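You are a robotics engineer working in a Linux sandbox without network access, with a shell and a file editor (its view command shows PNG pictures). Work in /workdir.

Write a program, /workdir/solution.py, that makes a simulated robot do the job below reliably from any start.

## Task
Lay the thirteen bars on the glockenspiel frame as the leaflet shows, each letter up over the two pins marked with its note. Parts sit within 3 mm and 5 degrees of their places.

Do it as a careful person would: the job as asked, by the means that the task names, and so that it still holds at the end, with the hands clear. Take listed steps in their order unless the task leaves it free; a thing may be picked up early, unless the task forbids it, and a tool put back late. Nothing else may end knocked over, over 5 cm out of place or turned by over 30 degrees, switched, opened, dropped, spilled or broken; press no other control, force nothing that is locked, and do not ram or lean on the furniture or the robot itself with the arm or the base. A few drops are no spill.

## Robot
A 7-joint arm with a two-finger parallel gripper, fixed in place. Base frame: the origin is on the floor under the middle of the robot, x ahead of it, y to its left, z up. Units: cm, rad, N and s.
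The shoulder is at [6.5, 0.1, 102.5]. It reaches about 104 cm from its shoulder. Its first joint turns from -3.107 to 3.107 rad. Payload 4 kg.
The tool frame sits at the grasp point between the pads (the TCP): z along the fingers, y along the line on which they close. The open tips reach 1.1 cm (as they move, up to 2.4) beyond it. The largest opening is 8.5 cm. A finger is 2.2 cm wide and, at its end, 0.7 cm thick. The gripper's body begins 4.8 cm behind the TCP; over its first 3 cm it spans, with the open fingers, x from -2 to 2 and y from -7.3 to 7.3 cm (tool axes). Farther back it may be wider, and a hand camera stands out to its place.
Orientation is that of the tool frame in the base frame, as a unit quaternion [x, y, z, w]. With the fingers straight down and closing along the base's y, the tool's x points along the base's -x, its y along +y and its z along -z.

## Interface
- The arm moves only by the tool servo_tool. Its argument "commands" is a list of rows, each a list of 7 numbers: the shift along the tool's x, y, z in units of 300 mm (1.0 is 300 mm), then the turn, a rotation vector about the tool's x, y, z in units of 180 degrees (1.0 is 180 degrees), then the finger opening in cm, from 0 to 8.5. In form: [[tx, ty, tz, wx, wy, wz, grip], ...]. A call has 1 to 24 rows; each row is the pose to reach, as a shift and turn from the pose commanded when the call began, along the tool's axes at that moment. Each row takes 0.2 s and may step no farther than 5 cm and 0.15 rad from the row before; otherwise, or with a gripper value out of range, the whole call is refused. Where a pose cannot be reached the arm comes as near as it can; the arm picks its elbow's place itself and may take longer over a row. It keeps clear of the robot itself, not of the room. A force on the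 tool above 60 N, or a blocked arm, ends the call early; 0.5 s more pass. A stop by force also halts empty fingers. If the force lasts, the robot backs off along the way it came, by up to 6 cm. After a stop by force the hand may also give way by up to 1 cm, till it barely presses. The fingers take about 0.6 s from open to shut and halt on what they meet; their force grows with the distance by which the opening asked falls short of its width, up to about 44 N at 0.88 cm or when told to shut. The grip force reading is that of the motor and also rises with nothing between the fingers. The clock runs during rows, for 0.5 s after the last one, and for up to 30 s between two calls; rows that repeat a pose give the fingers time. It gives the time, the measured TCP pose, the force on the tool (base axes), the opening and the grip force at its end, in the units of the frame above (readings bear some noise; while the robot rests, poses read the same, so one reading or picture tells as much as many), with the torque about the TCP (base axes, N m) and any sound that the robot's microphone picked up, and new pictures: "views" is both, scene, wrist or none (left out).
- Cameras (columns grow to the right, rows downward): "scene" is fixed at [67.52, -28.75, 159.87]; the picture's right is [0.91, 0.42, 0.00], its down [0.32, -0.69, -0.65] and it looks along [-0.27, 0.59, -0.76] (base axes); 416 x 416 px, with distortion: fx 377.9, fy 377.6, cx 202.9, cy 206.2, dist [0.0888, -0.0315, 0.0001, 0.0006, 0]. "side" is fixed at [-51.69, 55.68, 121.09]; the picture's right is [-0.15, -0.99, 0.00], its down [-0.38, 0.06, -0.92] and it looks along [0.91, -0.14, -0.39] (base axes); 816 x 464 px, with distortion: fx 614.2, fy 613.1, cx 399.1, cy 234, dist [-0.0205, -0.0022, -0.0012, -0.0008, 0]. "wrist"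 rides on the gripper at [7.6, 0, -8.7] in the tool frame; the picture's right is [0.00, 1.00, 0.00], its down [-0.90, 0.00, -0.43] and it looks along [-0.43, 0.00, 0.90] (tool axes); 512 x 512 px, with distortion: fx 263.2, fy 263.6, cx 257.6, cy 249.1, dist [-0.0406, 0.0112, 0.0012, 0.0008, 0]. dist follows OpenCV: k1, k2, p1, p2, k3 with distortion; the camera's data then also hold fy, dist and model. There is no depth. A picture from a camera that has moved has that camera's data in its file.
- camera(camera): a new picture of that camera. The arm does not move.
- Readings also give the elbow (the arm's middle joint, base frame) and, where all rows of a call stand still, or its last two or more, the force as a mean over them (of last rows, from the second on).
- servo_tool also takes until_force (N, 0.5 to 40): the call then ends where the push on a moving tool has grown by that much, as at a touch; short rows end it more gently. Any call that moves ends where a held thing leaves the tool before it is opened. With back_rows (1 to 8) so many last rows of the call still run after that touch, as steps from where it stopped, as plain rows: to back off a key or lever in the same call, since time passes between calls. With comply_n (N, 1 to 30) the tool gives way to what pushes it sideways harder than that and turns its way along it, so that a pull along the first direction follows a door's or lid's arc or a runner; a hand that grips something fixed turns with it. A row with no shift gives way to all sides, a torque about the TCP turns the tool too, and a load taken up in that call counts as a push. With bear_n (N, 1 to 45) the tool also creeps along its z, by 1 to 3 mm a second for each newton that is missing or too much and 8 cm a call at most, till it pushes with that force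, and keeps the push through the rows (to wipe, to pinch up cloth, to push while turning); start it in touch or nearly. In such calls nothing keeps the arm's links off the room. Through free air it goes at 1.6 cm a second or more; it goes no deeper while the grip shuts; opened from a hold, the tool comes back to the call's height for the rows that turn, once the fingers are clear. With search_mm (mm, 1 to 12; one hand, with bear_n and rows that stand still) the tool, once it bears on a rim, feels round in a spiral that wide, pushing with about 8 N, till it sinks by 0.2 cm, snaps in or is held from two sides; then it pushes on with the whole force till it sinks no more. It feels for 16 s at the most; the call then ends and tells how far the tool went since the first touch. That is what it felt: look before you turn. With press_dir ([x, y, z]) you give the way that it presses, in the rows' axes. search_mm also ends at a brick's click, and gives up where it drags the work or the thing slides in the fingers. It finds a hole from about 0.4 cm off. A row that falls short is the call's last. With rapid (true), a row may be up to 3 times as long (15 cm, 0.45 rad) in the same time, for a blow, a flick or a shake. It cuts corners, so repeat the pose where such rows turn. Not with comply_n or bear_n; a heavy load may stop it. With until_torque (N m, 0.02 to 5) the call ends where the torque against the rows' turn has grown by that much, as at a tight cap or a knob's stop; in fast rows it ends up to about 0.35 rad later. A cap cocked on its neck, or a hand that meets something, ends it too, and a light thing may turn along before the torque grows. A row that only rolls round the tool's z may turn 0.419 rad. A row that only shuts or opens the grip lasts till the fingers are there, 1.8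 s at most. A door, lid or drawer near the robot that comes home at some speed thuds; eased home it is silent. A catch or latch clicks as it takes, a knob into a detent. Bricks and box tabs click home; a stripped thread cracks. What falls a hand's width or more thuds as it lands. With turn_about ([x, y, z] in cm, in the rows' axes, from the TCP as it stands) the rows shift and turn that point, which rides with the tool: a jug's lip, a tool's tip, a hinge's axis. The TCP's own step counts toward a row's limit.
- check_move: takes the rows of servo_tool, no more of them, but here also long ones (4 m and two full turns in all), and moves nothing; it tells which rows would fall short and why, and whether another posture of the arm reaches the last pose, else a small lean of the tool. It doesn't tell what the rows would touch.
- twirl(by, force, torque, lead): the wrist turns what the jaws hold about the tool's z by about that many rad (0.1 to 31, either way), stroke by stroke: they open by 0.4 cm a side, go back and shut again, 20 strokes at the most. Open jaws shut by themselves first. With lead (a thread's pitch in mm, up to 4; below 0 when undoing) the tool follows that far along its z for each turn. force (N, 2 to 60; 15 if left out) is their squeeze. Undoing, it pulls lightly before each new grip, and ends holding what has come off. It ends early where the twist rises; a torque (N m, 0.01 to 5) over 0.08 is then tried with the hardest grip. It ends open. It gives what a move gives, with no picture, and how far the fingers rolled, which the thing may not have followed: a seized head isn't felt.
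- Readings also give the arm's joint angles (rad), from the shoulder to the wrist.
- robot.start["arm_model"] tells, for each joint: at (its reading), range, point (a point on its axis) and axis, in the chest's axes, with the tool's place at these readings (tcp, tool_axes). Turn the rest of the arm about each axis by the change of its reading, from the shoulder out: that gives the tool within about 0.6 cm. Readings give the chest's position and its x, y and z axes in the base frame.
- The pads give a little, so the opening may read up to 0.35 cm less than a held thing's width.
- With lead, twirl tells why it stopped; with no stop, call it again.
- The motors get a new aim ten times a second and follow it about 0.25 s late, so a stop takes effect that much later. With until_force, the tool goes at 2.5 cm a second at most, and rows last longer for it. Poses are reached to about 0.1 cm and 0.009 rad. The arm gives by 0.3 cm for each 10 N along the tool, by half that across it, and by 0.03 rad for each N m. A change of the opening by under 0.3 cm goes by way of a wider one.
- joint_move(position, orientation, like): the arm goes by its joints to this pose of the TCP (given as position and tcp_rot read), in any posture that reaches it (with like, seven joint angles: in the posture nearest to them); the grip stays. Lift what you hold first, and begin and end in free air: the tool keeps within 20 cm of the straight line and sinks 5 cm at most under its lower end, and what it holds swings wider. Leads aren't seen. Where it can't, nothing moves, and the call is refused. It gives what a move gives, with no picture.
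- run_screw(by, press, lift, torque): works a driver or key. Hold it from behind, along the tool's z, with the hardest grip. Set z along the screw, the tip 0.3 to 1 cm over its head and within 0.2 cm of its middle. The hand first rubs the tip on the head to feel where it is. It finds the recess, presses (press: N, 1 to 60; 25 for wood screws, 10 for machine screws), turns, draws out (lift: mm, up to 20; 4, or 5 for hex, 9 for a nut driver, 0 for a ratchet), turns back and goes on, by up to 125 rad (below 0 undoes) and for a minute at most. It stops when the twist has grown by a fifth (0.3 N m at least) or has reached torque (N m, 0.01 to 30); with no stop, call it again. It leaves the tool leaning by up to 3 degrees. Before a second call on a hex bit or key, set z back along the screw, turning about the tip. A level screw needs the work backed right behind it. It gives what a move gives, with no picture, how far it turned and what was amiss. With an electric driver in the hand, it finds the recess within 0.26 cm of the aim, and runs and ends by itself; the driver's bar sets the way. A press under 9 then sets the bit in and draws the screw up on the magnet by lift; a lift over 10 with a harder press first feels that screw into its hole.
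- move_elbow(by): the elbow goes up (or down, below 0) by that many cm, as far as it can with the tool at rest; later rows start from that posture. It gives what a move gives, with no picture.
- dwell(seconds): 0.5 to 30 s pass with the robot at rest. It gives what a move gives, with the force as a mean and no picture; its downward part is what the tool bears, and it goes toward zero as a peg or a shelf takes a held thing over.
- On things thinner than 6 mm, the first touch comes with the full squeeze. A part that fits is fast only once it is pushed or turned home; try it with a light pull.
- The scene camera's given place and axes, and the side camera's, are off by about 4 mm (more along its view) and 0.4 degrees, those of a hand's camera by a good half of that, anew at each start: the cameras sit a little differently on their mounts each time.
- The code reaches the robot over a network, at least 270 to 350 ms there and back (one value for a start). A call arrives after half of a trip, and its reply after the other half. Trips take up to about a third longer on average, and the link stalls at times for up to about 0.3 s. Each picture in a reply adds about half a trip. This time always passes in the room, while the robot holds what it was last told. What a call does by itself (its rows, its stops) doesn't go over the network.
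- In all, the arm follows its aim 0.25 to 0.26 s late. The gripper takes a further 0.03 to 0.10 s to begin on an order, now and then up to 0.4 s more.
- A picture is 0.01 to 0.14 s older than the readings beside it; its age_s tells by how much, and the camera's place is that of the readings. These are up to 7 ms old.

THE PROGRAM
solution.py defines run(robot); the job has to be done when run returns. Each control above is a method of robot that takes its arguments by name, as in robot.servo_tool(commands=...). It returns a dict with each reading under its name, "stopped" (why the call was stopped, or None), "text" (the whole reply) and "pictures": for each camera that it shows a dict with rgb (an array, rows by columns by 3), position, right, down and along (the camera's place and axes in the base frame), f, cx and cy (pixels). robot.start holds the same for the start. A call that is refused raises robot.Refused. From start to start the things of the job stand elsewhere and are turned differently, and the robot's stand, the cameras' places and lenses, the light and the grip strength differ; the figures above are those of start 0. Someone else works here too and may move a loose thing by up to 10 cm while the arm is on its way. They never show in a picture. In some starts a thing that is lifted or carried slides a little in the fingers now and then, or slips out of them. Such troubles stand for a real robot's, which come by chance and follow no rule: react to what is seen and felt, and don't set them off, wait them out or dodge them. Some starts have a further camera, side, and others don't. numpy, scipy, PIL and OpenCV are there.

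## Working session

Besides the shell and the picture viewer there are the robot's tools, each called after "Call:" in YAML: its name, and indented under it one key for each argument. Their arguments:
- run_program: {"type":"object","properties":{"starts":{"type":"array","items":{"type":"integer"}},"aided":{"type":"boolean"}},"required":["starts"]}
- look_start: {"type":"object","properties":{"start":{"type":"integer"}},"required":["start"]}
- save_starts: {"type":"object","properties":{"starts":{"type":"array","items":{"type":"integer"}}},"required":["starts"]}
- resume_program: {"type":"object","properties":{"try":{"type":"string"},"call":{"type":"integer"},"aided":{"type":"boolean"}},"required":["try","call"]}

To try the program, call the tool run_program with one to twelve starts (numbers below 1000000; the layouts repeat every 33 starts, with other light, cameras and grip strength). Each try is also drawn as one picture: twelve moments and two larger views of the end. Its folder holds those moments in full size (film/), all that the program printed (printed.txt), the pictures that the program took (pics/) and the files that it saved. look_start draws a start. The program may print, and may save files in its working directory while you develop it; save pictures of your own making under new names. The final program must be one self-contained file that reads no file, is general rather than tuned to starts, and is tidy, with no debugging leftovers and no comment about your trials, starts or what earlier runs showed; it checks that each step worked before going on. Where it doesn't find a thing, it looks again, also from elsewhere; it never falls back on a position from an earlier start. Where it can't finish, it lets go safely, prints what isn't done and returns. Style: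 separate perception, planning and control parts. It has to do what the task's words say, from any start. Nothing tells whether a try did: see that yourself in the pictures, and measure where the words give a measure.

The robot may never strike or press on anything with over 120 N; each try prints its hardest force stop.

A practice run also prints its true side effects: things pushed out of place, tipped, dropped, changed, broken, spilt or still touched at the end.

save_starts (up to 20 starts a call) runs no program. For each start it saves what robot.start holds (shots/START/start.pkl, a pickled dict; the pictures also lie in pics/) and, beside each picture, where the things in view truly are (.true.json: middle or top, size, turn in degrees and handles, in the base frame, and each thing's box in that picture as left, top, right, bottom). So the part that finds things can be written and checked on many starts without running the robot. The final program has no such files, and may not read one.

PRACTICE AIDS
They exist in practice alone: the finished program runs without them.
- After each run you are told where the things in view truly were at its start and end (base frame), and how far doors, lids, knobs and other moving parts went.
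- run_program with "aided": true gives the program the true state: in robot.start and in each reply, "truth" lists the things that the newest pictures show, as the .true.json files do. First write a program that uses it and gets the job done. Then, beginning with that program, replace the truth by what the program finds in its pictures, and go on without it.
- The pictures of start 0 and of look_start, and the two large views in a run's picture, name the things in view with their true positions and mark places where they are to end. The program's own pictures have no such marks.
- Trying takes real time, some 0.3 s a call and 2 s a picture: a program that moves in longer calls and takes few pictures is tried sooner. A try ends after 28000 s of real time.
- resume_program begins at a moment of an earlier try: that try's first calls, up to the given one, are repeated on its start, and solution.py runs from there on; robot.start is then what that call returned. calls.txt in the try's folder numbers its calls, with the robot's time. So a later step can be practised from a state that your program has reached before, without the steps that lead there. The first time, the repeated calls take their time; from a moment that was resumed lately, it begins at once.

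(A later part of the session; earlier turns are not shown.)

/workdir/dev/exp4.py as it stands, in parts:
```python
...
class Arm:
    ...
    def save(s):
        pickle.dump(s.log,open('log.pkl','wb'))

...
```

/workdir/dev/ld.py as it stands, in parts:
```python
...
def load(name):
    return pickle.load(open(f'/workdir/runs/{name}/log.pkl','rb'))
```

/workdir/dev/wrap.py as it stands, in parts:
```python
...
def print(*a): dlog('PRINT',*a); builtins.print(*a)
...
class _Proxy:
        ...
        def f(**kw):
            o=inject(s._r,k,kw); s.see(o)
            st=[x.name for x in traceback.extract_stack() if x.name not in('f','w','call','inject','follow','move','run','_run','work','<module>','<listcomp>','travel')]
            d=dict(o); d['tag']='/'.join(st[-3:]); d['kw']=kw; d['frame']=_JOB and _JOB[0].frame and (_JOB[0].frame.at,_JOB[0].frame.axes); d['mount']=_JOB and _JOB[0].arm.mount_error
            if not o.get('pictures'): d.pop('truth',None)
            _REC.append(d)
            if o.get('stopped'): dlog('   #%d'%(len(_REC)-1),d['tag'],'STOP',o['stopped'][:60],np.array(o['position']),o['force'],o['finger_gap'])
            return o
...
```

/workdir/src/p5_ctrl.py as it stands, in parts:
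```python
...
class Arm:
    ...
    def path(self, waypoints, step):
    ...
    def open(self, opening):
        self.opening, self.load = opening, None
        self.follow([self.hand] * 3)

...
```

```bash
cd /workdir; cat src/p5*.py
```

```text
# =============================================================================
# Control
# =============================================================================

WIDE_OPEN = 8.5


class Setback(Exception):
    """A step did not work out."""


@contextmanager
def reporting(step):
    """Tells of a setback within a step, and carries on after the step."""
    try:
        yield
    except Setback as setback:
        print(f"{step}: {setback}")


class Arm:
    """Moves the hand, and keeps the robot's latest readings."""

    def __init__(self, robot):
        self.robot = robot
        self.opening = WIDE_OPEN
        self.load = None                      # width of what the fingers should be holding
        self.mount_error = np.zeros(6)
        self.take(robot.start)

    def call(self, control, **arguments):
        try:
            return control(**arguments)
        except self.robot.Refused as refusal:
            raise Setback(f"the robot refused: {refusal}") from None

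    def take(self, reply):
        self.reply = reply
        tcp = Pose(np.array(reply["position"], float), Rotation.from_quat(reply["tcp_rot"]).as_matrix())
        self.hand = tcp.shifted(TIP_LENGTH * tcp.axes[:, 2])

    def view(self, camera="wrist"):
        """A camera's picture with the hand where it is."""
        if camera not in self.reply.get("pictures", {}):
            self.reply["pictures"] = self.call(self.robot.camera, camera=camera)["pictures"]
        picture = self.reply["pictures"][camera]
        return View(picture, self.reply["finger_gap"], self.mount_error) if camera == "wrist" else View(picture)

    def path(self, waypoints, step):
        poses, start = [], self.hand
        for end in waypoints:
            swing = Rotation.from_matrix(start.axes.T @ end.axes).as_rotvec()
            count = int(max(np.linalg.norm(end.at - start.at) / step, np.linalg.norm(swing) / 0.12) + 1)
            poses += [start.nudged(np.r_[0, 0, 0, share * swing]).shifted(share * (end.at - start.at))
                      for share in np.arange(1, count + 1) / count]
            start = end
        return poses

    def follow(self, poses, look=False, **options):
        """Sends poses as rows.  Returns whether all of them ran."""
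        tip = Pose(TIP_LENGTH * UP, np.eye(3))
        for first in range(0, len(poses), 24):
            changes = [tip @ self.hand.inverse() @ pose @ tip.inverse() for pose in poses[first:first + 24]]
            rows = [np.r_[c.at / 30, Rotation.from_matrix(c.axes).as_rotvec() / np.pi, self.opening].tolist()
                    for c in changes]
            views = "wrist" if look and first + 24 >= len(poses) else "none"
            self.take(self.call(self.robot.servo_tool, commands=rows, views=views, **options))
            if self.load and self.reply["finger_gap"] < self.load - 0.35:
                self.load = None
                raise Setback("the bar slipped out of the fingers")
            if self.reply["stopped"]:
                return False
        return True

    def move(self, *waypoints, step=3.0, look=False):
        """Goes through free air, and checks that the hand arrived."""
        goal = waypoints[-1]
        if goal is None:
            raise Setback("a place is out of reach")
        poses = self.path(waypoints, step)
        self.follow(poses + poses[-1:] * look, look)
        miss = goal.inverse() @ self.hand
        if np.linalg.norm(miss.at) > 0.6 or Rotation.from_matrix(miss.axes).magnitude() > 0.06:
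            raise Setback(f"the hand did not arrive: {self.reply['stopped'] or 'out of reach'}")

    def feel(self, goal, force=4.0, step=0.3):
        """Goes slowly down to a pose, or until the hand touches.  Returns how much higher it stopped."""
        self.follow(self.path([goal], step), until_force=force)
        return self.hand.at[2] - goal.at[2]

    def rise(self, height):
        if self.hand.at[2] < height - 0.3:
            self.move(at_height(self.hand, height), step=2.0)

    def open(self, opening):
        self.opening, self.load = opening, None
        self.follow([self.hand] * 3)

    def shut_on(self, width, squeeze=1.0):
        self.opening = max(width - squeeze, 0.0)
        self.follow([self.hand] * 4)
        if abs(self.reply["finger_gap"] - width) > 0.3:
            raise Setback("the fingers did not close on a bar")
        self.load = width


class Job:
    """Finds the frame and the bars, and lays the bars one by one."""

    def __init__(self, robot):
        self.arm = Arm(robot)
        self.cameras = list(robot.start["pictures"])
        self.planner = Planner(np.add(robot.start["chest position"], robot.start["arm_model"]["point"][1]))
        self.frame = None
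        self.laid = set()                     # notes of the bars that lie on their pins
        self.loose = {}                       # note -> any other bar, as it was last seen
        self.last_place = {}                  # note -> where to begin the search for it
        self.failed = []                      # grasps that did not get hold of the bar in work
        self.taken_at = None                  # the hand's pose where it took the bar that it holds

    @property
    def desk(self):
        return self.frame.at[2] - FELT_HEIGHT

    @property
    def ahead(self):
        return self.frame.heading + np.pi / 2

    @property
    def carry_height(self):
        return self.desk + 6.5

    def laid_bars(self, frame=None):
        return [Bar(note, slot(frame or self.frame, note)) for note in SCALE if note in self.laid]

    def known_bars(self):
        return self.laid_bars() + list(self.loose.values())

    def unknown_notes(self):
        return [note for note in SCALE if note not in self.laid and note not in self.loose]

    def unfinished(self):
        return [note for note in LEAFLET_ORDER if note not in self.laid]

    def record(self, bar):
        self.lose_sight_of(bar.note, bar.pose.at)
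        if is_seated(bar, self.frame):
            self.laid.add(bar.note)
        else:
            self.loose[bar.note] = bar

    def lose_sight_of(self, note, place):
        self.laid.discard(note)
        self.loose.pop(note, None)
        self.last_place[note] = place

    def travel(self, goal, look=False):
        """Goes to a pose at a safe height, and to and from the frame by way of its open front."""
        if goal is None:
            raise Setback("a place is out of reach")
        height = self.carry_height
        start, end = (at_height(pose, max(pose.at[2], height)) for pose in (self.arm.hand, goal))
        waypoints = [start] if self.arm.hand.at[2] < height - 0.3 else []
        (x0, y0, _), (x1, y1, _) = self.frame.inner([start.at, end.at])
        if max(abs(x0), abs(x1)) > 14 and min(abs(x0), abs(x1)) < 14 and (y0 if abs(x0) < 14 else y1) > -4:
            side = np.sign(x0 if abs(x0) > 14 else x1)
            corner = self.frame.outer([8 * side, -7, min(start.at[2], end.at[2]) - self.frame.at[2]])
            waypoints.append(Pose(corner, (start if abs(x0) < 14 else end).axes))
        if goal.at[2] < height - 0.3:
            waypoints.append(end)
        self.arm.move(*waypoints, goal, look=look)

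    def look_from(self, hand):
        self.travel(hand, look=True)
        return self.arm.view()

    # ---- finding things ----

    def find_frame(self):
        """Looks for the frame with all cameras, and then along the arm's reach."""
        middle = np.r_[self.planner.shoulder[:2], USUAL_DESK_HEIGHT + FELT_HEIGHT]
        start = self.planner.bearing(self.arm.hand.at)
        for bearing in [None] + [start + swing for swing in (0, -0.6, 0.6, -1.2, 1.2)]:
            if bearing is not None:
                point = middle + turn("z", bearing) @ [40, 0, 25]
                self.arm.move(Pose(point, hand_axes(bearing, 0.3)), look=True)
            views = [self.arm.view(camera) for camera in self.cameras]
            self.frame, score = max((search_frame(view, middle, 90) for view in views), key=lambda found: found[1])
            if score > 0.45 and self.measure_frame():
                return find_rests(views, self.frame.shifted((MAT_HEIGHT - FELT_HEIGHT) * UP), 55)
        raise Setback("the frame is nowhere to be seen")

    def measure_frame(self):
        """Measures the frame, and the hand camera's mounting, from several sides."""
        first = self.planner.viewpoint(self.frame.outer([0, -1, 0]), self.ahead, 13)
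        if first is None:
            return False
        self.arm.move(at_height(first, max(first.at[2], self.arm.hand.at[2])), first, look=True)
        views = [self.arm.view()]
        frame, score = search_frame(views[0], self.frame.at, 14)
        if score < 0.3:
            return False
        self.frame = fit_frame(views, frame, reaches=(10, 6, 3))[0]
        for x, swing, lean, roll in ((-5, 0.9, 0.1, 0), (0, 0, 0.5, 0), (5, -0.9, 0.1, 0), (0, 0, 0.1, 0.35)):
            hand = self.planner.viewpoint(self.frame.outer([x, 0, 0]), self.ahead + swing, 9, lean, roll)
            if hand is not None:
                views.append(self.look_from(hand))
        frame, error, agreement = fit_frame(views, self.frame, reaches=(12, 8, 4, 2, 2), calibrate=True)
        if agreement < 0.6:
            return False
        self.frame, self.arm.mount_error = frame, error
        return True

    def track_frame(self, view, *more_bars):
        """Updates the frame's pose from a picture.  Returns whether it stands where it is expected."""
        frame, _, agreement = fit_frame([view], self.frame, [*self.known_bars(), *more_bars])
        if agreement < 0.5 or np.linalg.norm(frame.at - self.frame.at) > 0.4:
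            return False
        self.frame = frame
        return True

    def refind_frame(self):
        """Looks for the frame again, round the place where it stood."""
        for x in (0, -8, 8):
            view = self.look_from(self.planner.viewpoint(self.frame.outer([x, -3, 0]), self.ahead, 14))
            frame, score = search_frame(view, self.frame.at, 15, self.laid)
            if score > 0.25:
                frame, _, agreement = fit_frame([view], frame, self.laid_bars(frame), (10, 6, 3, 2))
                if agreement > 0.45:
                    self.frame = frame
                    return
        raise Setback("the frame is nowhere to be seen")

    def inspect(self, point):
        """Looks at the bars round a point from three places."""
        plane = Pose(np.r_[point[:2], self.desk + REST_HEIGHT + BAR_THICKNESS], self.frame.axes)
        hands = [self.planner.viewpoint(plane.outer([x, y, 0]), self.ahead, 10, lean, roll)
                 for x, y, lean, roll in ((0, 0, 0.1, 0), (-2, 0, 0.3, 0.25), (2, 0, 0.1, -0.25))]
        if None in hands:
            return
        self.arm.opening = WIDE_OPEN
        views = [self.look_from(hand) for hand in hands]
        expected = [bar for bar in self.known_bars() if covers(plane, SURVEY_RADIUS + 5, bar.pose.at)]
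        unplaced = self.unknown_notes() + [bar.note for bar in expected if bar.note in self.loose]
        for bar in find_bars(views, plane, self.desk, expected, unplaced):
            self.record(bar)

    def search(self, note):
        """Looks for a bar near where it was last, and then all along the desk."""
        places = [self.frame.outer([x, y, 0]) for x in (0, -22, 22, -42, 42) for y in (-13, 0)]
        if note in self.last_place:
            x, y, _ = self.frame.inner(self.last_place[note])
            last = self.frame.outer([x, min(y, 5), 0])
            places = [last] + sorted(places, key=lambda place: np.linalg.norm(place - last))
        for place in places:
            self.inspect(place)
            if note not in self.unknown_notes():
                return True
        return False

    def bare_place(self, bar):
        """A place on the desk, in front of the frame if that is free, with room to turn a bar."""
        plane = self.frame @ Pose(np.array([0, -BOARD_HALF_SIZE[1] - 5, -FELT_HEIGHT]), np.eye(3))
        self.arm.opening = WIDE_OPEN
        views = [self.look_from(self.planner.viewpoint(plane.outer([x, -2, 0]), self.ahead, 13)) for x in (-3, 3)]
        place, bareness = find_bare_desk(views, plane, (10, 4), bar)
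        if bareness < 0.5:
            raise Setback("there is no bare place on the desk")
        return Pose(place, plane.axes)

    # ---- handling a bar ----

    def plan_grasp(self, note):
        others = [bar for bar in self.known_bars() if bar.note != note]
        grasp = self.planner.grasp(self.loose[note], self.frame, others, self.failed)
        if grasp is None:
            raise Setback("the fingers find no room round the bar")
        return grasp

    def look_closely(self, note, hand):
        """Looks at a bar from just over it.  Returns how it has moved since it was last seen."""
        bar = self.loose[note]
        view = self.look_from(at_height(hand, max(bar.pose.at[2] + 4, self.desk + 5)))
        if bar.letter_score > LEGIBLE and bar.pose.axes[2, 2] > 0.9:
            seen = follow_bar([view], note, bar.pose, LEVEL_SPREAD)
        else:
            pose, _, score = fit_bar([view], bar.pose, LENGTH[note], LEVEL_SPREAD)
            seen = replace(bar, pose=pose) if score > FAINT_OUTLINE else None
        if seen is None or np.linalg.norm(seen.pose.at - bar.pose.at) > 1.0:
            raise Setback("the bar is not where it was")
        self.loose[note] = seen
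        return seen.pose @ bar.pose.inverse()

    def pick(self, note, grasp):
        """Takes a bar and lifts it.  Returns the bar's pose in the hand."""
        self.arm.opening = BAR_WIDTH + 1.2
        hand = self.look_closely(note, grasp.hand) @ grasp.hand
        self.arm.opening = grasp.opening
        self.arm.move(hand.shifted(2.2 * UP), step=1.5)
        self.failed.append(grasp)
        if self.arm.feel(hand) > grasp.spare + 0.1:
            raise Setback("the fingers met something beside the bar")
        self.arm.shut_on(grasp.width)
        self.failed.pop()
        self.taken_at = self.arm.hand
        held = self.arm.hand.inverse() @ self.loose.pop(note).pose
        self.arm.rise(self.carry_height)
        return held

    def place(self, note, held):
        """Carries a bar to its pins, lowers it over them and lets go."""
        hover = (PIN_HEIGHT + 1.2) * UP
        for _ in range(5):
            view = self.look_from(slot(self.frame, note).shifted(hover) @ held.inverse())
            seen = follow_bar([view], note, self.arm.hand @ held, (0.2, 0.08, 0.2, 0.005, 0.04, 0.008))
            if seen is None:
                raise Setback("the bar does not sit in the fingers as it should")
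            held = self.arm.hand.inverse() @ seen.pose
            if not self.track_frame(view, seen):
                self.refind_frame()
                continue
            seat = slot(self.frame, note) @ held.inverse()
            if np.linalg.norm((seat.at - self.arm.hand.at)[:2]) > 1.0:
                continue
            for _ in range(3):
                self.arm.move(seat.shifted((PIN_HEIGHT + 0.4) * UP), step=1.0)
                if np.linalg.norm((seat.at - self.arm.hand.at)[:2]) < 0.08:
                    break
            lowest = self.frame.at[2] + 0.05 + corner_drop(seat)
            short = self.arm.feel(at_height(seat, max(seat.at[2] + 0.1, lowest)), step=0.25)
            if short < 0.2 or self.arm.hand.at[2] - seat.at[2] < PIN_HEIGHT - 0.5:
                self.arm.open(BAR_WIDTH + 0.25)
                self.arm.rise(self.frame.at[2] + 3)
                self.laid.add(note)
                return
            self.arm.move(seat.shifted(hover), step=1.0)
        raise Setback("the bar does not go over its pins")

    def check_seats(self, notes, viewpoint):
        """Looks whether laid bars lie on their pins; those that do not will be searched for."""
        view = self.look_from(viewpoint())
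        if not self.track_frame(view):
            self.refind_frame()
            view = self.look_from(viewpoint())
        for note in notes:
            bar = follow_bar([view], note, slot(self.frame, note), (0.15, 0.1, 0.2, 0.02, 0.04, 0.02))
            if bar is None or not is_seated(bar, self.frame):
                self.lose_sight_of(note, slot(self.frame, note).at)

    def set_down(self, hand):
        """Lowers the held bar to a pose, or until it touches, and lets go."""
        self.travel(hand and hand.shifted(2.5 * UP))
        opening = self.arm.load + 1.2
        self.arm.feel(at_height(hand, max(hand.at[2], self.desk + 0.05 + corner_drop(hand, opening))))
        self.arm.open(opening)
        self.arm.rise(self.carry_height)

    def flip(self, note):
        """Turns over a bar that lies face down on bare desk: up on its end, and down on its back."""
        heading, half = self.planner.flip_heading(self.loose[note]), LENGTH[note] / 2
        if heading is None:
            raise Setback("the hand cannot turn the bar over there")
        self.arm.opening = BAR_WIDTH + 1.2
        self.look_closely(note, Pose(self.loose[note].pose.at, hand_axes(heading)))
        middle = np.r_[self.loose[note].pose.at[:2], self.desk]
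        self.arm.move(on_corner(middle + 4 * UP, heading, FLIP_LEANS[0]), on_corner(middle + UP, heading, FLIP_LEANS[0]))
        if self.arm.feel(on_corner(middle + 0.05 * UP, heading, FLIP_LEANS[0])) > 0.3:
            raise Setback("the fingers met something beside the bar")
        self.arm.shut_on(BAR_WIDTH, squeeze=0.7)
        self.taken_at = None
        self.lose_sight_of(note, middle + turn("z", heading) @ [half, 0, 0])
        self.arm.move(*(on_corner(middle + (half + 1.3) * UP, heading, lean) for lean in (FLIP_LEANS[0], 0, FLIP_LEANS[1])),
                      step=2.0)
        self.arm.feel(on_corner(middle + (half - 1.5) * UP, heading, FLIP_LEANS[1]), force=2.5, step=0.4)
        corner = self.arm.hand.outer([-FINGER_HALF_WIDTH, 0, 0])
        self.arm.move(*flip_arc(corner, heading, half, self.desk), step=0.7)
        self.arm.open(BAR_WIDTH + 1.5)
        self.arm.rise(self.carry_height)

    def rearrange(self, note, grasp):
        """Brings a bar that lies awkwardly a step nearer to lying letter up, the right way round."""
        bar, place = self.loose[note], self.bare_place(self.loose[note])
        local = place.inverse() @ bar.pose
        if local.axes[2, 2] < -0.98 and abs(local.axes[0, 0]) > 0.96 and (np.abs(local.at) < (6, 2.5, 0.6)).all():
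            return self.flip(note)
        hand = self.planner.set_down(bar, self.pick(note, grasp), place)
        self.set_down(hand)
        self.lose_sight_of(note, place.at)

    def let_go(self):
        """Puts back what the hand holds, or else puts it down where it is, and gets the fingers clear."""
        if self.arm.load and self.taken_at:
            with reporting("putting the bar back"):
                self.set_down(self.taken_at)
        if self.arm.load:
            self.arm.feel(at_height(self.arm.hand, self.desk + corner_drop(self.arm.hand, BAR_WIDTH)))
        if self.arm.hand.at[2] < self.carry_height - 2 or self.arm.load:
            self.arm.open(min(self.arm.reply["finger_gap"] + 0.4, WIDE_OPEN))
        self.arm.rise(self.carry_height)

    # ---- the whole job ----

    def advance(self, note):
        """Lays a loose bar on its pins, or else prepares it for that."""
        grasp = self.plan_grasp(note)
        if not grasp.direct:
            return self.rearrange(note, grasp)
        self.place(note, self.pick(note, grasp))
        self.check_seats([note], lambda: self.planner.viewpoint(slot(self.frame, note).at, self.ahead, 4.5))

    def lay(self, note):
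        self.failed = []
        for _ in range(10):
            try:
                if note in self.unknown_notes() and not self.search(note):
                    return print(f"{note}: the bar is nowhere to be seen")
                if note in self.laid:
                    return
                self.advance(note)
            except Setback as setback:
                print(f"{note}: {setback}")
                with reporting("letting go"):
                    self.let_go()
                self.lose_sight_of(note, self.loose[note].pose.at if note in self.loose else self.arm.hand.at)

    def review(self):
        """Looks over the laid bars once more, each half of the frame from above."""
        self.arm.opening = WIDE_OPEN
        for side in (-1, 1):
            self.check_seats([note for note in SCALE if note in self.laid and np.copysign(1, COLUMN[note]) == side],
                             lambda: self.planner.viewpoint(self.frame.outer([5 * side, -1, 0]), self.ahead, 11))

    def work(self):
        for rest in self.find_frame():
            if self.unknown_notes() and self.frame.inner(rest)[1] < 5:
                with reporting("looking at a bar rest"):
                    self.inspect(rest)
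        for _ in range(3):
            for note in self.unfinished():
                self.lay(note)
            with reporting("looking over the frame"):
                self.review()
            if not self.unfinished():
                break
        self.let_go()
        self.arm.rise(self.desk + 15)


def run(robot):
    job = Job(robot)
    with reporting("stopped"):
        job.work()
    if job.unfinished():
        print("Not done: these bars are not on their pins:", ", ".join(job.unfinished()))
    else:
        print("All thirteen bars lie on their pins.")
```

```bash
cd /workdir; head -c 2500 runs/015_start41/printed.txt; echo; wc runs/015_start41/printed.txt runs/015_start41/calls.txt; head -50 runs/015_start41/calls.txt | cut -c1-200; ls runs/015_start41/pics | head -60; ls runs/015_start41/pics | wc -l; cat dev/ld.py; cat dev/build.sh; ls dev
```

```text
F#: the fingers did not close on a bar
F#: the bar is nowhere to be seen
A#: the fingers met something beside the bar
A#: the bar is nowhere to be seen
C: the fingers find no room round the bar
C: the fingers find no room round the bar
C: the fingers find no room round the bar
C: the fingers find no room round the bar
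C: the fingers find no room round the bar
C: the fingers find no room round the bar
C: the fingers find no room round the bar
C: the fingers find no room round the bar
C: the fingers find no room round the bar
C: the fingers find no room round the bar
D: the hand did not arrive: out of reach
putting the bar back: the hand did not arrive: out of reach
E: the hand did not arrive: out of reach
putting the bar back: the hand did not arrive: out of reach
E: the bar is not where it was
G: the fingers find no room round the bar
G: the bar is nowhere to be seen
A: the fingers did not close on a bar
letting go: the hand did not arrive: out of reach
A: the fingers did not close on a bar
A: the fingers did not close on a bar
A: the fingers did not close on a bar
A: the fingers find no room round the bar
A: the fingers find no room round the bar
B: the bar is not where it was
B: the bar is not where it was
B: the bar is nowhere to be seen
C#: the fingers met something beside the bar
C#: the fingers met something beside the bar
C#: the fingers met something beside the bar
C#: the fingers met something beside the bar
C#: the fingers met something beside the bar
C#: the fingers met something beside the bar
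C#: the fingers find no room round the bar
C#: the fingers find no room round the bar
C#: the fingers met something beside the bar
C#: the fingers met something beside the bar
F#: the bar is not where it was
F#: the bar is nowhere to be seen
A#: the bar is not where it was
A#: the bar slipped out of the fingers
A#: the bar is nowhere to be seen
C: the fingers find no room round the bar
C: the hand did not arrive: out of reach
putting the bar back: the hand did not arrive: out of reach
D: the fingers met something beside the bar
D: the fingers find no room round the bar
D: the fingers find no room round the bar
D: the fingers find no room round the bar
D: the fingers find no room round the bar
D: the fingers find no room round the bar
D: the fingers find no room round the bar
D: the fingers find no room round the bar
D: the fingers find no room round the bar
D: the fingers find no room round the bar
F: the fingers met something beside the bar
G: the finger
  120  1045  4948 runs/015_start41/printed.txt
 2100  8400 51982 runs/015_start41/calls.txt
 2220  9445 56930 total
1 13.2 s servo_tool
2 14.3 s servo_tool
3 18.1 s servo_tool
4 21.2 s servo_tool
5 24.3 s servo_tool
6 27.4 s servo_tool
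7 32.0 s servo_tool
8 33.9 s servo_tool
9 36.2 s servo_tool
10 61.9 s servo_tool
11 63.8 s servo_tool
12 66.4 s servo_tool
13 93.4 s servo_tool
14 94.4 s servo_tool
15 96.3 s servo_tool
16 98.5 s servo_tool
17 127.8 s servo_tool
18 129.6 s servo_tool
19 132.1 s servo_tool
20 133.9 s servo_tool
21 135.5 s servo_tool
22 139.4 s servo_tool
23 141.0 s servo_tool
24 142.7 s servo_tool
25 144.2 s servo_tool
26 145.5 s servo_tool
27 147.2 s servo_tool
28 149.4 s servo_tool
29 151.2 s servo_tool
30 153.5 s servo_tool
31 182.6 s servo_tool
32 184.7 s servo_tool
33 187.1 s servo_tool
34 218.9 s servo_tool
35 220.6 s servo_tool
36 223.3 s servo_tool
37 225.2 s servo_tool
38 226.6 s servo_tool
39 230.8 s servo_tool
40 232.3 s servo_tool
41 233.4 s servo_tool
42 235.1 s servo_tool
43 236.6 s servo_tool
44 237.8 s servo_tool
45 239.6 s servo_tool
46 241.8 s servo_tool
47 243.6 s servo_tool
48 245.8 s servo_tool
49 275.8 s servo_tool
50 277.6 s servo_tool
000_scene.json
000_scene.png
000_side.json
000_side.png
000_wrist.json
000_wrist.png
003_wrist.json
003_wrist.png
004_wrist.json
004_wrist.png
005_wrist.json
005_wrist.png
007_wrist.json
007_wrist.png
008_wrist.json
008_wrist.png
010_wrist.json
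010_wrist.png
011_wrist.json
011_wrist.png
013_wrist.json
013_wrist.png
014_wrist.json
014_wrist.png
016_wrist.json
016_wrist.png
017_wrist.json
017_wrist.png
020_wrist.json
020_wrist.png
021_wrist.json
021_wrist.png
022_wrist.json
022_wrist.png
023_wrist.json
023_wrist.png
030_wrist.json
030_wrist.png
036_wrist.json
036_wrist.png
037_wrist.json
037_wrist.png
038_wrist.json
038_wrist.png
039_wrist.json
039_wrist.png
041_wrist.json
041_wrist.png
043_wrist.json
043_wrist.png
044_wrist.json
044_wrist.png
045_wrist.json
045_wrist.png
051_wrist.json
051_wrist.png
058_wrist.json
058_wrist.png
059_wrist.json
059_wrist.png
3334
exec(open('/workdir/dev/lib.py').read())
def load(name):
    return pickle.load(open(f'/workdir/runs/{name}/log.pkl','rb'))
#!/bin/bash
cd /workdir; cat src/p*.py > solution.py; for f in "$@"; do cat dev/$f.py >> solution.py; done; python -c "import solution" && wc -l solution.py
a.png
aided1.py
aided2.py
aided3.py
b.png
build.sh
c.png
cal.pkl
d.png
drop.py
drops.py
ev.sh
exp4.py
explore_base.py
fit_frame.py
fit_pins.py
geo.py
ld.py
lib.py
summ.py
t1.py
t10.py
t11.py
t12.py
t13.py
t14.py
t15.py
t16.py
t2.py
t3.py
t4.py
t5.py
t6.py
t7.py
t8.py
t9.py
truth.py
wrap.py
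x5.npy
```

```bash
cd /workdir; cat dev/lib.py dev/wrap.py; ls runs/015_start41 runs/015_start41/film; tail -8 runs/015_start41/printed.txt; tail -3 runs/015_start41/calls.txt; cat runs/015_start41/pics/003_wrist.json; du -sh runs; df -h . | tail -1
```

```text
import sys,glob,pickle,time,json
sys.path.insert(0,'/workdir/dev')
from geo import save,mosaic
for f in sorted(glob.glob('/workdir/src/p*.py')): exec(compile(open(f).read(),f,'exec'))
np.set_printoptions(precision=3,suppress=True,linewidth=170)
def true_frame(things):
    t=[t for t in things if 'frame' in t['name']]
    return level_pose(*t[0]['centre'][:2],78.6,np.radians(t[0]['yaw'])) if t else None
def true_bars(things):
    out={}
    for t in things:
        if 'note bar' in t['name']:
            n=min(SCALE,key=lambda n:abs(LENGTH[n]-max(t['size']))+9*(('#' in n)!=('sharp' in t['name']))); out[n]=t
    return out
def tpose(t): return level_pose(*t['centre'],np.radians(t['yaw']+90))
def wv(o,m=np.zeros(6)): return View(o['pictures']['wrist'],o['finger_gap'],m)
def draw(v,pose,L,im=None,col=(0,255,0),s=2):
    if im is None: im=cv2.resize(np.uint8(255*(v.rgb/255)**.7),None,fx=s,fy=s,interpolation=cv2.INTER_CUBIC)
    sh,off,t,w,f1,f2=bar_outline(); loc=off+(L*sh)[:,None]*[1,0,0]; d=pose.inner(v.camera.at)-loc
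    vis=np.maximum((d*f1).sum(1),(d*f2).sum(1))>0
    for p in v.project(pose.outer(loc[vis])): cv2.circle(im,tuple(np.int32(((p+.5)*s-.5)*8).tolist()),8,col,-1,cv2.LINE_AA,3)
    return im
def drawf(v,fr,im,col=(0,255,255),s=2):
    P=list(fr.outer(rail_outline()[0]))
    for n in SCALE:
        for k in(-1,1): P.append(slot(fr,n).outer([k*HOLE_SHARE*LENGTH[n],0,0.9]))
    for p in v.project(np.array(P)): cv2.circle(im,tuple(np.int32(((p+.5)*s-.5)*8).tolist()),8,col,-1,cv2.LINE_AA,3)
    return im
def tool(o): return Pose(np.array(o['position']),Rotation.from_quat(o['tcp_rot']).as_matrix())


# ---------------- development recorder (not part of the final program) ----------------
import pickle, traceback, time, builtins
_LOG=[]; _REC=[]; _T0=time.process_time()
def dlog(*a): _LOG.append(' '.join(str(x) for x in a))
def print(*a): dlog('PRINT',*a); builtins.print(*a)
np.set_printoptions(precision=2,suppress=True,linewidth=200)
def inject(r,k,kw): return getattr(r,k)(**kw)
class _Proxy:
    def __init__(s,r): s._r=r; s.start=r.start; s.Refused=r.Refused; _REC.append(dict(r.start,tag='start')); s.truth={}; s.see(r.start)
    def see(s,o):
        for t in o.get('truth') or []:
            if 'note bar' in t['name']:
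                n=min(SCALE,key=lambda n:abs(LENGTH[n]-max(t['size']))+9*(('#' in n)!=('sharp' in t['name']))); s.truth[n]=t
            elif 'frame' in t['name']: s.truth['frame']=t
    def __getattr__(s,k):
        def f(**kw):
            o=inject(s._r,k,kw); s.see(o)
            st=[x.name for x in traceback.extract_stack() if x.name not in('f','w','call','inject','follow','move','run','_run','work','<module>','<listcomp>','travel')]
            d=dict(o); d['tag']='/'.join(st[-3:]); d['kw']=kw; d['frame']=_JOB and _JOB[0].frame and (_JOB[0].frame.at,_JOB[0].frame.axes); d['mount']=_JOB and _JOB[0].arm.mount_error
            if not o.get('pictures'): d.pop('truth',None)
            _REC.append(d)
            if o.get('stopped'): dlog('   #%d'%(len(_REC)-1),d['tag'],'STOP',o['stopped'][:60],np.array(o['position']),o['force'],o['finger_gap'])
            return o
        return f
_JOB=[]
def _cmp(b):
    t=_JOB[0].arm.robot.truth.get(b.note); s='%s %s h%.0f up%.2f o%.2f l%.2f'%(b.note,b.pose.at,np.degrees(b.pose.heading),b.pose.axes[2,2],b.outline_score,b.letter_score)
    if t: s+=' | err %s %.0f tilt %s'%(b.pose.at-t['centre'],np.degrees(wrap(b.pose.heading-np.radians(t['yaw']+90))),t['tilt'])
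    return s
def _short(x):
    if isinstance(x,Bar): return _cmp(x)
    if isinstance(x,Pose): return 'P%s %s'%(x.at,np.degrees(Rotation.from_matrix(x.axes).as_euler('ZYX')).round(1))
    if isinstance(x,Grasp): return 'G(%s op%.1f sp%.2f %s)'%(_short(x.hand),x.opening,x.spare,x.direct)
    if isinstance(x,list) and x and isinstance(x[0],Bar): return ''.join('\n        '+_cmp(b) for b in x)
    if isinstance(x,tuple): return ' '.join(_short(y) for y in x)
    if isinstance(x,(float,np.floating)): return '%.2f'%x
    return str(x)
def _trace(owner,name):
    g=globals(); f=g[name] if owner is None else getattr(owner,name,None)
    if f is None: return
    def w(*a,**k):
        try: r=f(*a,**k)
        except Setback as e: dlog('#%d'%(len(_REC)-1),name,'FAILED',e); raise
        if name=='follow_bar' and k.get('retry') is False: return r
        dlog('#%d'%(len(_REC)-1),name,*[x for x in a if isinstance(x,str)],'->',_short(r),'t=%.0f'%_REC[-1].get('clock',0)); return r
    if owner is None: g[name]=w
    else: setattr(owner,name,w)
for _n in('search_frame','fit_frame','follow_bar','find_bars','find_bare_desk'): _trace(None,_n)
for _n in('plan_grasp','pick','place','flip','set_down','bare_place'): _trace(Job,_n)
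_trace(Arm,'feel')
_init=Job.__init__
def _i(s,r): _init(s,r); _JOB.append(s)
Job.__init__=_i
_run=run
def run(robot):
    del _LOG[:],_REC[:],_JOB[:]
    try: _run(_Proxy(robot))
    except Exception: dlog(traceback.format_exc()); builtins.print('CRASH')
    finally:
        dlog('cpu',time.process_time()-_T0)
        open('log.txt','w').write('\n'.join(_LOG)+'\n'); pickle.dump(_REC,open('log.pkl','wb'))
runs/015_start41:
calls.txt
film
film.png
pics
printed.txt
solution.py

runs/015_start41/film:
00_0s.png
01_219s.png
02_713s.png
03_1507s.png
04_2684s.png
05_4170s.png
06_5776s.png
07_8781s.png
08_10278s.png
09_12028s.png
10_14830s.png
11_16702s.png
C': the fingers find no room round the bar
C': the fingers find no room round the bar
C': the fingers find no room round the bar
C': the fingers find no room round the bar
C': the fingers find no room round the bar
C': the fingers find no room round the bar
C': the fingers find no room round the bar
C': the fingers find no room round the bar
2098 16672.8 s servo_tool
2099 16675.2 s servo_tool
2100 16701.4 s servo_tool
{"position": [49.2, 34.65, 103.55], "right": [0.7056, -0.7086, -0.0047], "down": [-0.6654, -0.6649, 0.3394], "along": [-0.2435, -0.2364, -0.9407], "f": 263.2, "cx": 257.6, "cy": 249.1, "fy": 263.6, "dist": [-0.0406, 0.0112, 0.0012, 0.0008, 0], "model": "radial", "age_s": 0.018}4.1G	runs
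/dev/vda        252G  5.6G   76G   7% /
```

View /workdir/runs/015_start41/pics/000_scene.png

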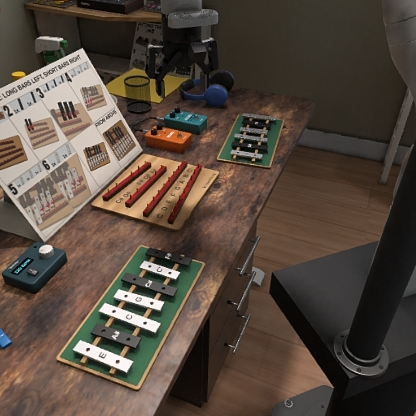

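```bash
cd /workdir; cat > dev/t17.py <<'E'
exec(open('/workdir/dev/ld.py').read())
import os
from PIL import Image
def pic(run,n,cam='wrist'):
    d=f'/workdir/runs/{run}/pics/{n:03d}_{cam}'
    p=json.load(open(d+'.json')); p['rgb']=np.array(Image.open(d+'.png').convert('RGB')); return p
E
cat > /tmp/a.py <<'E'
exec(open('/workdir/dev/t17.py').read())
R='015_start41'
ns=sorted(int(f[:-10]) for f in os.listdir(f'runs/{R}/pics') if f.endswith('wrist.png'))
print(ns[:40])
ims=[pic(R,n)['rgb'] for n in ns[1:13]]
for n in ns[1:13]: print(n,pic(R,n)['position'],pic(R,n)['age_s'])
im=np.vstack([np.hstack([cv2.resize(i,(400,400)) for i in ims[k:k+4]]) for k in (0,4,8)])
save('a.png',im)
E
python /tmp/a.py
```

```text
[0, 3, 4, 5, 7, 8, 10, 11, 13, 14, 16, 17, 20, 21, 22, 23, 30, 36, 37, 38, 39, 41, 43, 44, 45, 51, 58, 59, 60, 61, 63, 65, 66, 67, 69, 70, 80, 81, 82, 83]
3 [49.2, 34.65, 103.55] 0.018
4 [45.62, 39.66, 99.37] 0.034
5 [43.37, 29.6, 101.01] 0.025
7 [53.71, 31.96, 99.49] 0.043
8 [55.05, 31.0, 98.8] 0.018
10 [64.77, 3.01, 100.17] 0.039
11 [64.07, -2.96, 100.82] 0.037
13 [62.34, 5.3, 99.85] 0.043
14 [17.07, 49.54, 99.98] 0.038
16 [16.07, 43.81, 100.83] 0.043
17 [14.22, 52.02, 99.74] 0.026
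20 [76.53, 12.21, 100.12] 0.017
```

View /workdir/dev/a.png

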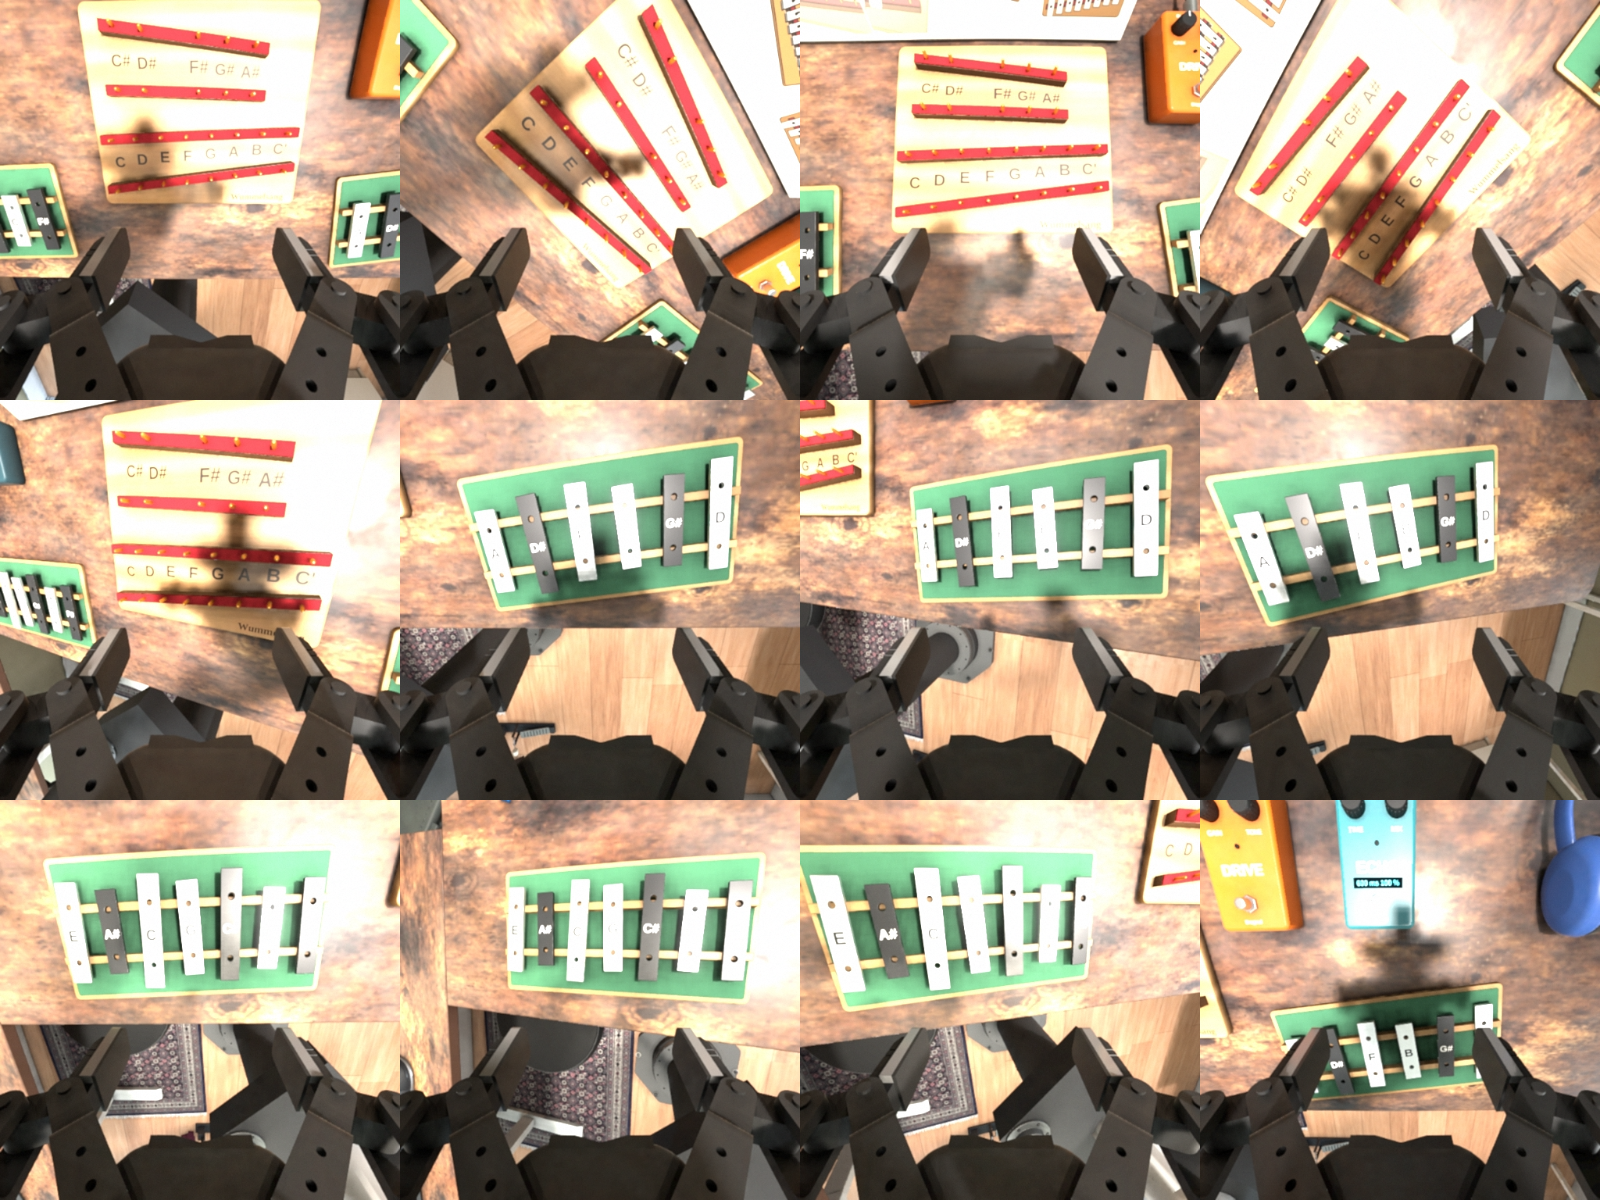

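Call:
save_starts:
  starts: [41,44,45,46,47,48,49,50,51,52,53,54,55,66,67,68,69,70,71,72]

```text
shots/41: start.pkl, pics/000_scene.true.json, pics/000_wrist.true.json, pics/000_side.true.json
shots/44: start.pkl, pics/000_scene.true.json, pics/000_wrist.true.json, pics/000_side.true.json
shots/45: start.pkl, pics/000_scene.true.json, pics/000_wrist.true.json, pics/000_side.true.json
shots/46: start.pkl, pics/000_scene.true.json, pics/000_wrist.true.json, pics/000_side.true.json
shots/47: start.pkl, pics/000_scene.true.json, pics/000_wrist.true.json, pics/000_side.true.json
shots/48: start.pkl, pics/000_scene.true.json, pics/000_wrist.true.json, pics/000_side.true.json
shots/49: start.pkl, pics/000_scene.true.json, pics/000_wrist.true.json, pics/000_side.true.json
shots/50: start.pkl, pics/000_scene.true.json, pics/000_wrist.true.json, pics/000_side.true.json
shots/51: start.pkl, pics/000_scene.true.json, pics/000_wrist.true.json, pics/000_side.true.json
shots/52: start.pkl, pics/000_scene.true.json, pics/000_wrist.true.json, pics/000_side.true.json
shots/53: start.pkl, pics/000_scene.true.json, pics/000_wrist.true.json, pics/000_side.true.json
shots/54: start.pkl, pics/000_scene.true.json, pics/000_wrist.true.json, pics/000_side.true.json
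shots/55: start.pkl, pics/000_scene.true.json, pics/000_wrist.true.json, pics/000_side.true.json
shots/66: start.pkl, pics/000_scene.true.json, pics/000_wrist.true.json, pics/000_side.true.json
shots/67: start.pkl, pics/000_scene.true.json, pics/000_wrist.true.json, pics/000_side.true.json
shots/68: start.pkl, pics/000_scene.true.json, pics/000_wrist.true.json, pics/000_side.true.json
shots/69: start.pkl, pics/000_scene.true.json, pics/000_wrist.true.json, pics/000_side.true.json
shots/70: start.pkl, pics/000_scene.true.json, pics/000_wrist.true.json, pics/000_side.true.json
shots/71: start.pkl, pics/000_scene.true.json, pics/000_wrist.true.json, pics/000_side.true.json
shots/72: start.pkl, pics/000_scene.true.json, pics/000_wrist.true.json, pics/000_side.true.json
```

```bash
cd /workdir; cat > /tmp/a.py <<'E'
exec(open('/workdir/dev/t17.py').read())
for R in sorted(os.listdir('runs')):
    if R[:3]<'010': continue
    d=f'runs/{R}/pics'
    if not os.path.isdir(d): continue
    ns=sorted(int(f[:-10]) for f in os.listdir(d) if f.endswith('wrist.png'))
    out=[]
    for n in ns[:12]:
        im=pic(R,n)['rgb'][:280].astype(float)
        out.append('%3.0f/%2.0f'%(np.median(im.mean(2)),100*(im.min(2)>245).mean()))
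    print(R,' '.join(out))
E
python /tmp/a.py
```

```text
010_start5  94/ 0  96/ 0
011_start5  94/ 0  96/ 0  85/ 0  97/ 0 118/ 0 109/ 0  98/ 2 100/ 5  96/ 2  78/ 0  82/ 1  87/ 2
012_start10 105/ 0  96/ 0  87/ 0 106/ 0 121/ 0 113/ 0  81/ 0  88/ 3  82/ 1  92/ 0  95/ 1  98/ 1
012_start5  94/ 0  96/ 0  85/ 0  97/ 0 118/ 0 109/ 0  98/ 2 100/ 5  96/ 2  78/ 0  82/ 1  87/ 2
012_start6  86/ 0  82/ 0  79/ 0  82/ 0  98/ 0  91/ 0  76/ 0  75/ 0  77/ 0  81/ 0  78/ 0  76/ 0
012_start7  99/ 0 101/ 0  87/ 0 105/ 0 130/ 0 117/ 0  76/ 0  84/ 2  79/ 2  89/ 0  87/ 0 105/ 3
013_start12 105/ 0 102/ 0  99/ 0 126/ 0 147/ 1 122/ 0  94/ 0 103/ 0 101/ 0  92/ 0  91/ 0  89/ 0
013_start13  90/ 0  85/ 0  88/ 0  84/ 0  91/ 0  90/ 0  86/ 1  86/ 2  89/ 1  82/ 2  82/ 0  76/ 0
013_start14 131/ 1 135/ 0 122/ 3 141/ 0 167/ 0 147/ 0 111/ 5 114/ 6 105/ 4 123/ 1 132/ 5 132/ 5
013_start15  95/ 0  88/ 0  90/ 0  90/ 0 105/ 0 102/ 0 101/ 2 104/ 5  99/ 4  92/ 1  77/ 0  86/ 3
013_start16 127/ 0  96/ 0  95/ 0 107/ 0 124/ 0  91/ 0 138/ 7 130/ 7 149/ 9 100/ 3  94/ 1  92/ 4
013_start17  90/ 0  90/ 0  87/ 0  84/ 0  97/ 0  97/ 0  65/ 1  61/ 0  63/ 1  96/ 2  95/ 2  92/ 3
014_start18  83/ 0  89/ 0  83/ 0 102/ 0 107/ 0 106/ 0  88/ 2  88/ 3  82/ 0  85/ 1  75/ 0  83/ 1
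014_start19  84/ 0 100/ 0  88/ 0 103/ 0 113/ 0  91/ 0  93/ 0 100/ 4  92/ 0  84/ 1  81/ 0  78/ 0
014_start20  88/ 0  96/ 0  86/ 0 108/ 0 127/ 0 106/ 0  87/ 2  85/ 0  74/ 0 102/ 2 110/ 5  98/ 0
014_start21 110/ 0 112/ 0 116/ 0 128/ 0 154/ 1 139/ 0 104/ 3 102/ 0 104/ 4 114/ 0 110/ 0 114/ 0
015_start22  68/ 0  88/ 0  84/ 0  92/ 0 103/ 0 101/ 0  86/ 2  77/ 2  81/ 2  84/ 2  77/ 0  88/ 3
015_start33  85/ 0  75/ 0  87/ 0  83/ 0  97/ 0  84/ 0  88/ 1  82/ 0  88/ 5  95/ 2  93/ 4  94/ 4
015_start34  73/ 0  97/ 0  78/ 0  94/ 0 111/ 0 105/ 0  82/ 0  86/ 3  92/ 4  73/ 1  72/ 1  77/ 2
015_start35  81/ 0  83/ 0  87/ 0  84/ 0 104/ 0  93/ 0  80/ 1  88/ 5  79/ 0  82/ 0  82/ 0  83/ 3
015_start36  83/ 0  92/ 0  91/ 0  96/ 0 115/ 0 106/ 0  86/ 2  75/ 0  80/ 1  86/ 1  79/ 0  80/ 0
015_start37  87/ 0  81/ 0  88/ 0  87/ 0  98/ 0  90/ 0  75/ 0  81/ 2  75/ 0  87/ 2  90/ 0  73/ 0
015_start38  82/ 0  97/ 0  96/ 0 110/ 0 127/ 0 102/ 0  89/ 1  86/ 1  92/ 2 119/ 6 120/ 7 107/ 3
015_start39  83/ 0  84/ 0  81/ 0  92/ 0  97/ 0  82/ 0 101/ 4  95/ 0  97/ 0  72/ 0  68/ 0  73/ 1
015_start40  85/ 0  86/ 0  89/ 0  95/ 0 109/ 0 101/ 0 108/ 3 101/ 0 111/ 2  77/ 0  79/ 0  76/ 0
015_start41 212/16 201/15 199/25 204/17 236/32 230/25 183/ 9 180/ 9 162/ 9 214/18 193/14 215/17
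015_start42  87/ 0  83/ 0  73/ 0  87/ 0  99/ 0  98/ 0  92/ 0  91/ 0 111/ 6  70/ 0  64/ 0  73/ 1
015_start43 111/ 0 126/ 1  99/ 0 121/ 0 144/ 2 128/ 0 135/ 6 141/ 7 145/ 7  92/ 0  85/ 0  92/ 2
```

```bash
cd /workdir; cat > /tmp/b.py <<'E'
import os,pickle,numpy as np,sys
for s in sorted(int(x) for x in os.listdir('shots')):
    if s<int(sys.argv[1]): continue
    o=pickle.load(open(f'shots/{s}/start.pkl','rb'))
    out=[]
    for c in('wrist','scene','side'):
        if c in o['pictures']:
            im=o['pictures'][c]['rgb'].astype(float)
            if c=='wrist': im=im[:280]
            out.append('%s %3.0f/%2.0f'%(c,np.median(im.mean(2)),100*(im.min(2)>245).mean()))
    print(s,s%33,' '.join(out))
E
python /tmp/b.py 0
```

```text
0 0 wrist  78/ 0 scene  64/ 0 side  62/ 0
1 1 wrist  96/ 0 scene  76/ 1 side  64/ 0
2 2 wrist  78/ 0 scene  79/ 0 side  68/ 0
3 3 wrist 129/ 0 scene  93/ 1 side  81/ 3
4 4 wrist 111/ 0 scene  72/ 0 side  78/ 4
5 5 wrist  94/ 0 scene  73/ 0 side  75/ 5
6 6 wrist  86/ 0 scene  82/ 0 side  63/ 0
7 7 wrist  99/ 0 scene  65/ 0 side  64/ 0
8 8 wrist  81/ 0 scene  69/ 0 side  62/ 0
9 9 wrist  86/ 0 scene  70/ 0 side  72/ 1
10 10 wrist 105/ 0 scene  88/ 0 side  81/ 0
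11 11 wrist 115/ 0 scene  80/ 0 side  81/ 0
12 12 wrist 105/ 0 scene  92/ 0 side  77/ 0
13 13 wrist  90/ 0 scene  77/ 0 side  65/ 0
14 14 wrist 131/ 1 scene  99/ 0 side  90/ 2
15 15 wrist  95/ 0 scene 106/ 4 side  79/ 0
16 16 wrist 127/ 0 scene  71/ 0 side  79/ 0
17 17 wrist  90/ 0 scene  60/ 0 side  64/ 3
18 18 wrist  83/ 0 scene  64/ 0 side  50/ 0
19 19 wrist  84/ 0 scene  66/ 0 side  66/ 0
20 20 wrist  88/ 0 scene  63/ 0 side  67/ 4
21 21 wrist 110/ 0 scene 104/ 0 side  68/ 1
22 22 wrist  68/ 0 scene  67/ 0 side 118/ 4
41 8 wrist 212/16 scene  64/ 0 side  66/ 1
44 11 wrist 108/ 0 scene  92/ 0 side  76/ 0
45 12 wrist  97/ 0 scene  72/ 0 side  45/ 0
46 13 wrist  87/ 0 scene  75/ 1 side  60/ 0
47 14 wrist  67/ 0 scene  64/ 0 side  68/ 1
48 15 wrist  67/ 0 scene  76/ 0 side  63/ 0
49 16 wrist  77/ 0 scene  95/ 1 side  47/ 0
50 17 wrist  96/ 0 scene  86/ 1 side  71/ 0
51 18 wrist  83/ 0 scene  89/ 1 side  71/ 0
52 19 wrist 108/ 0 scene  95/ 2 side  70/ 0
53 20 wrist  73/ 0 scene  80/ 0 side  77/ 1
54 21 wrist  72/ 0 scene  98/ 0 side  83/ 3
55 22 wrist  70/ 0 scene  67/ 0 side  62/ 0
66 0 wrist  62/ 0 scene  57/ 0 side  64/ 0
67 1 wrist 114/ 0 scene  84/ 0 side  83/ 0
68 2 wrist 102/ 0 scene  70/ 0 side  68/ 2
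69 3 wrist  72/ 0 scene  75/ 1 side  59/ 0
70 4 wrist  78/ 0 scene 101/ 2 side  69/ 0
71 5 wrist  63/ 0 scene  93/ 1 side  65/ 1
72 6 wrist  77/ 0 scene  62/ 0 side  60/ 0
```

```bash
cd /workdir; cat > /tmp/a.py <<'E'
exec(open('/workdir/dev/t17.py').read())
R='015_start41'
ns=sorted(int(f[:-10]) for f in os.listdir(f'runs/{R}/pics') if f.endswith('wrist.png'))
sel=ns[13:45]
ims=[]
for n in sel:
    im=cv2.resize(pic(R,n)['rgb'][:384],(256,192),interpolation=cv2.INTER_AREA); cv2.putText(im,str(n),(3,15),0,.5,(0,0,255),2); ims.append(im)
im=np.vstack([np.hstack(ims[k:k+6]) for k in range(0,30,6)])
save('a.png',im)
E
python /tmp/a.py
```

```text
(no output)
```

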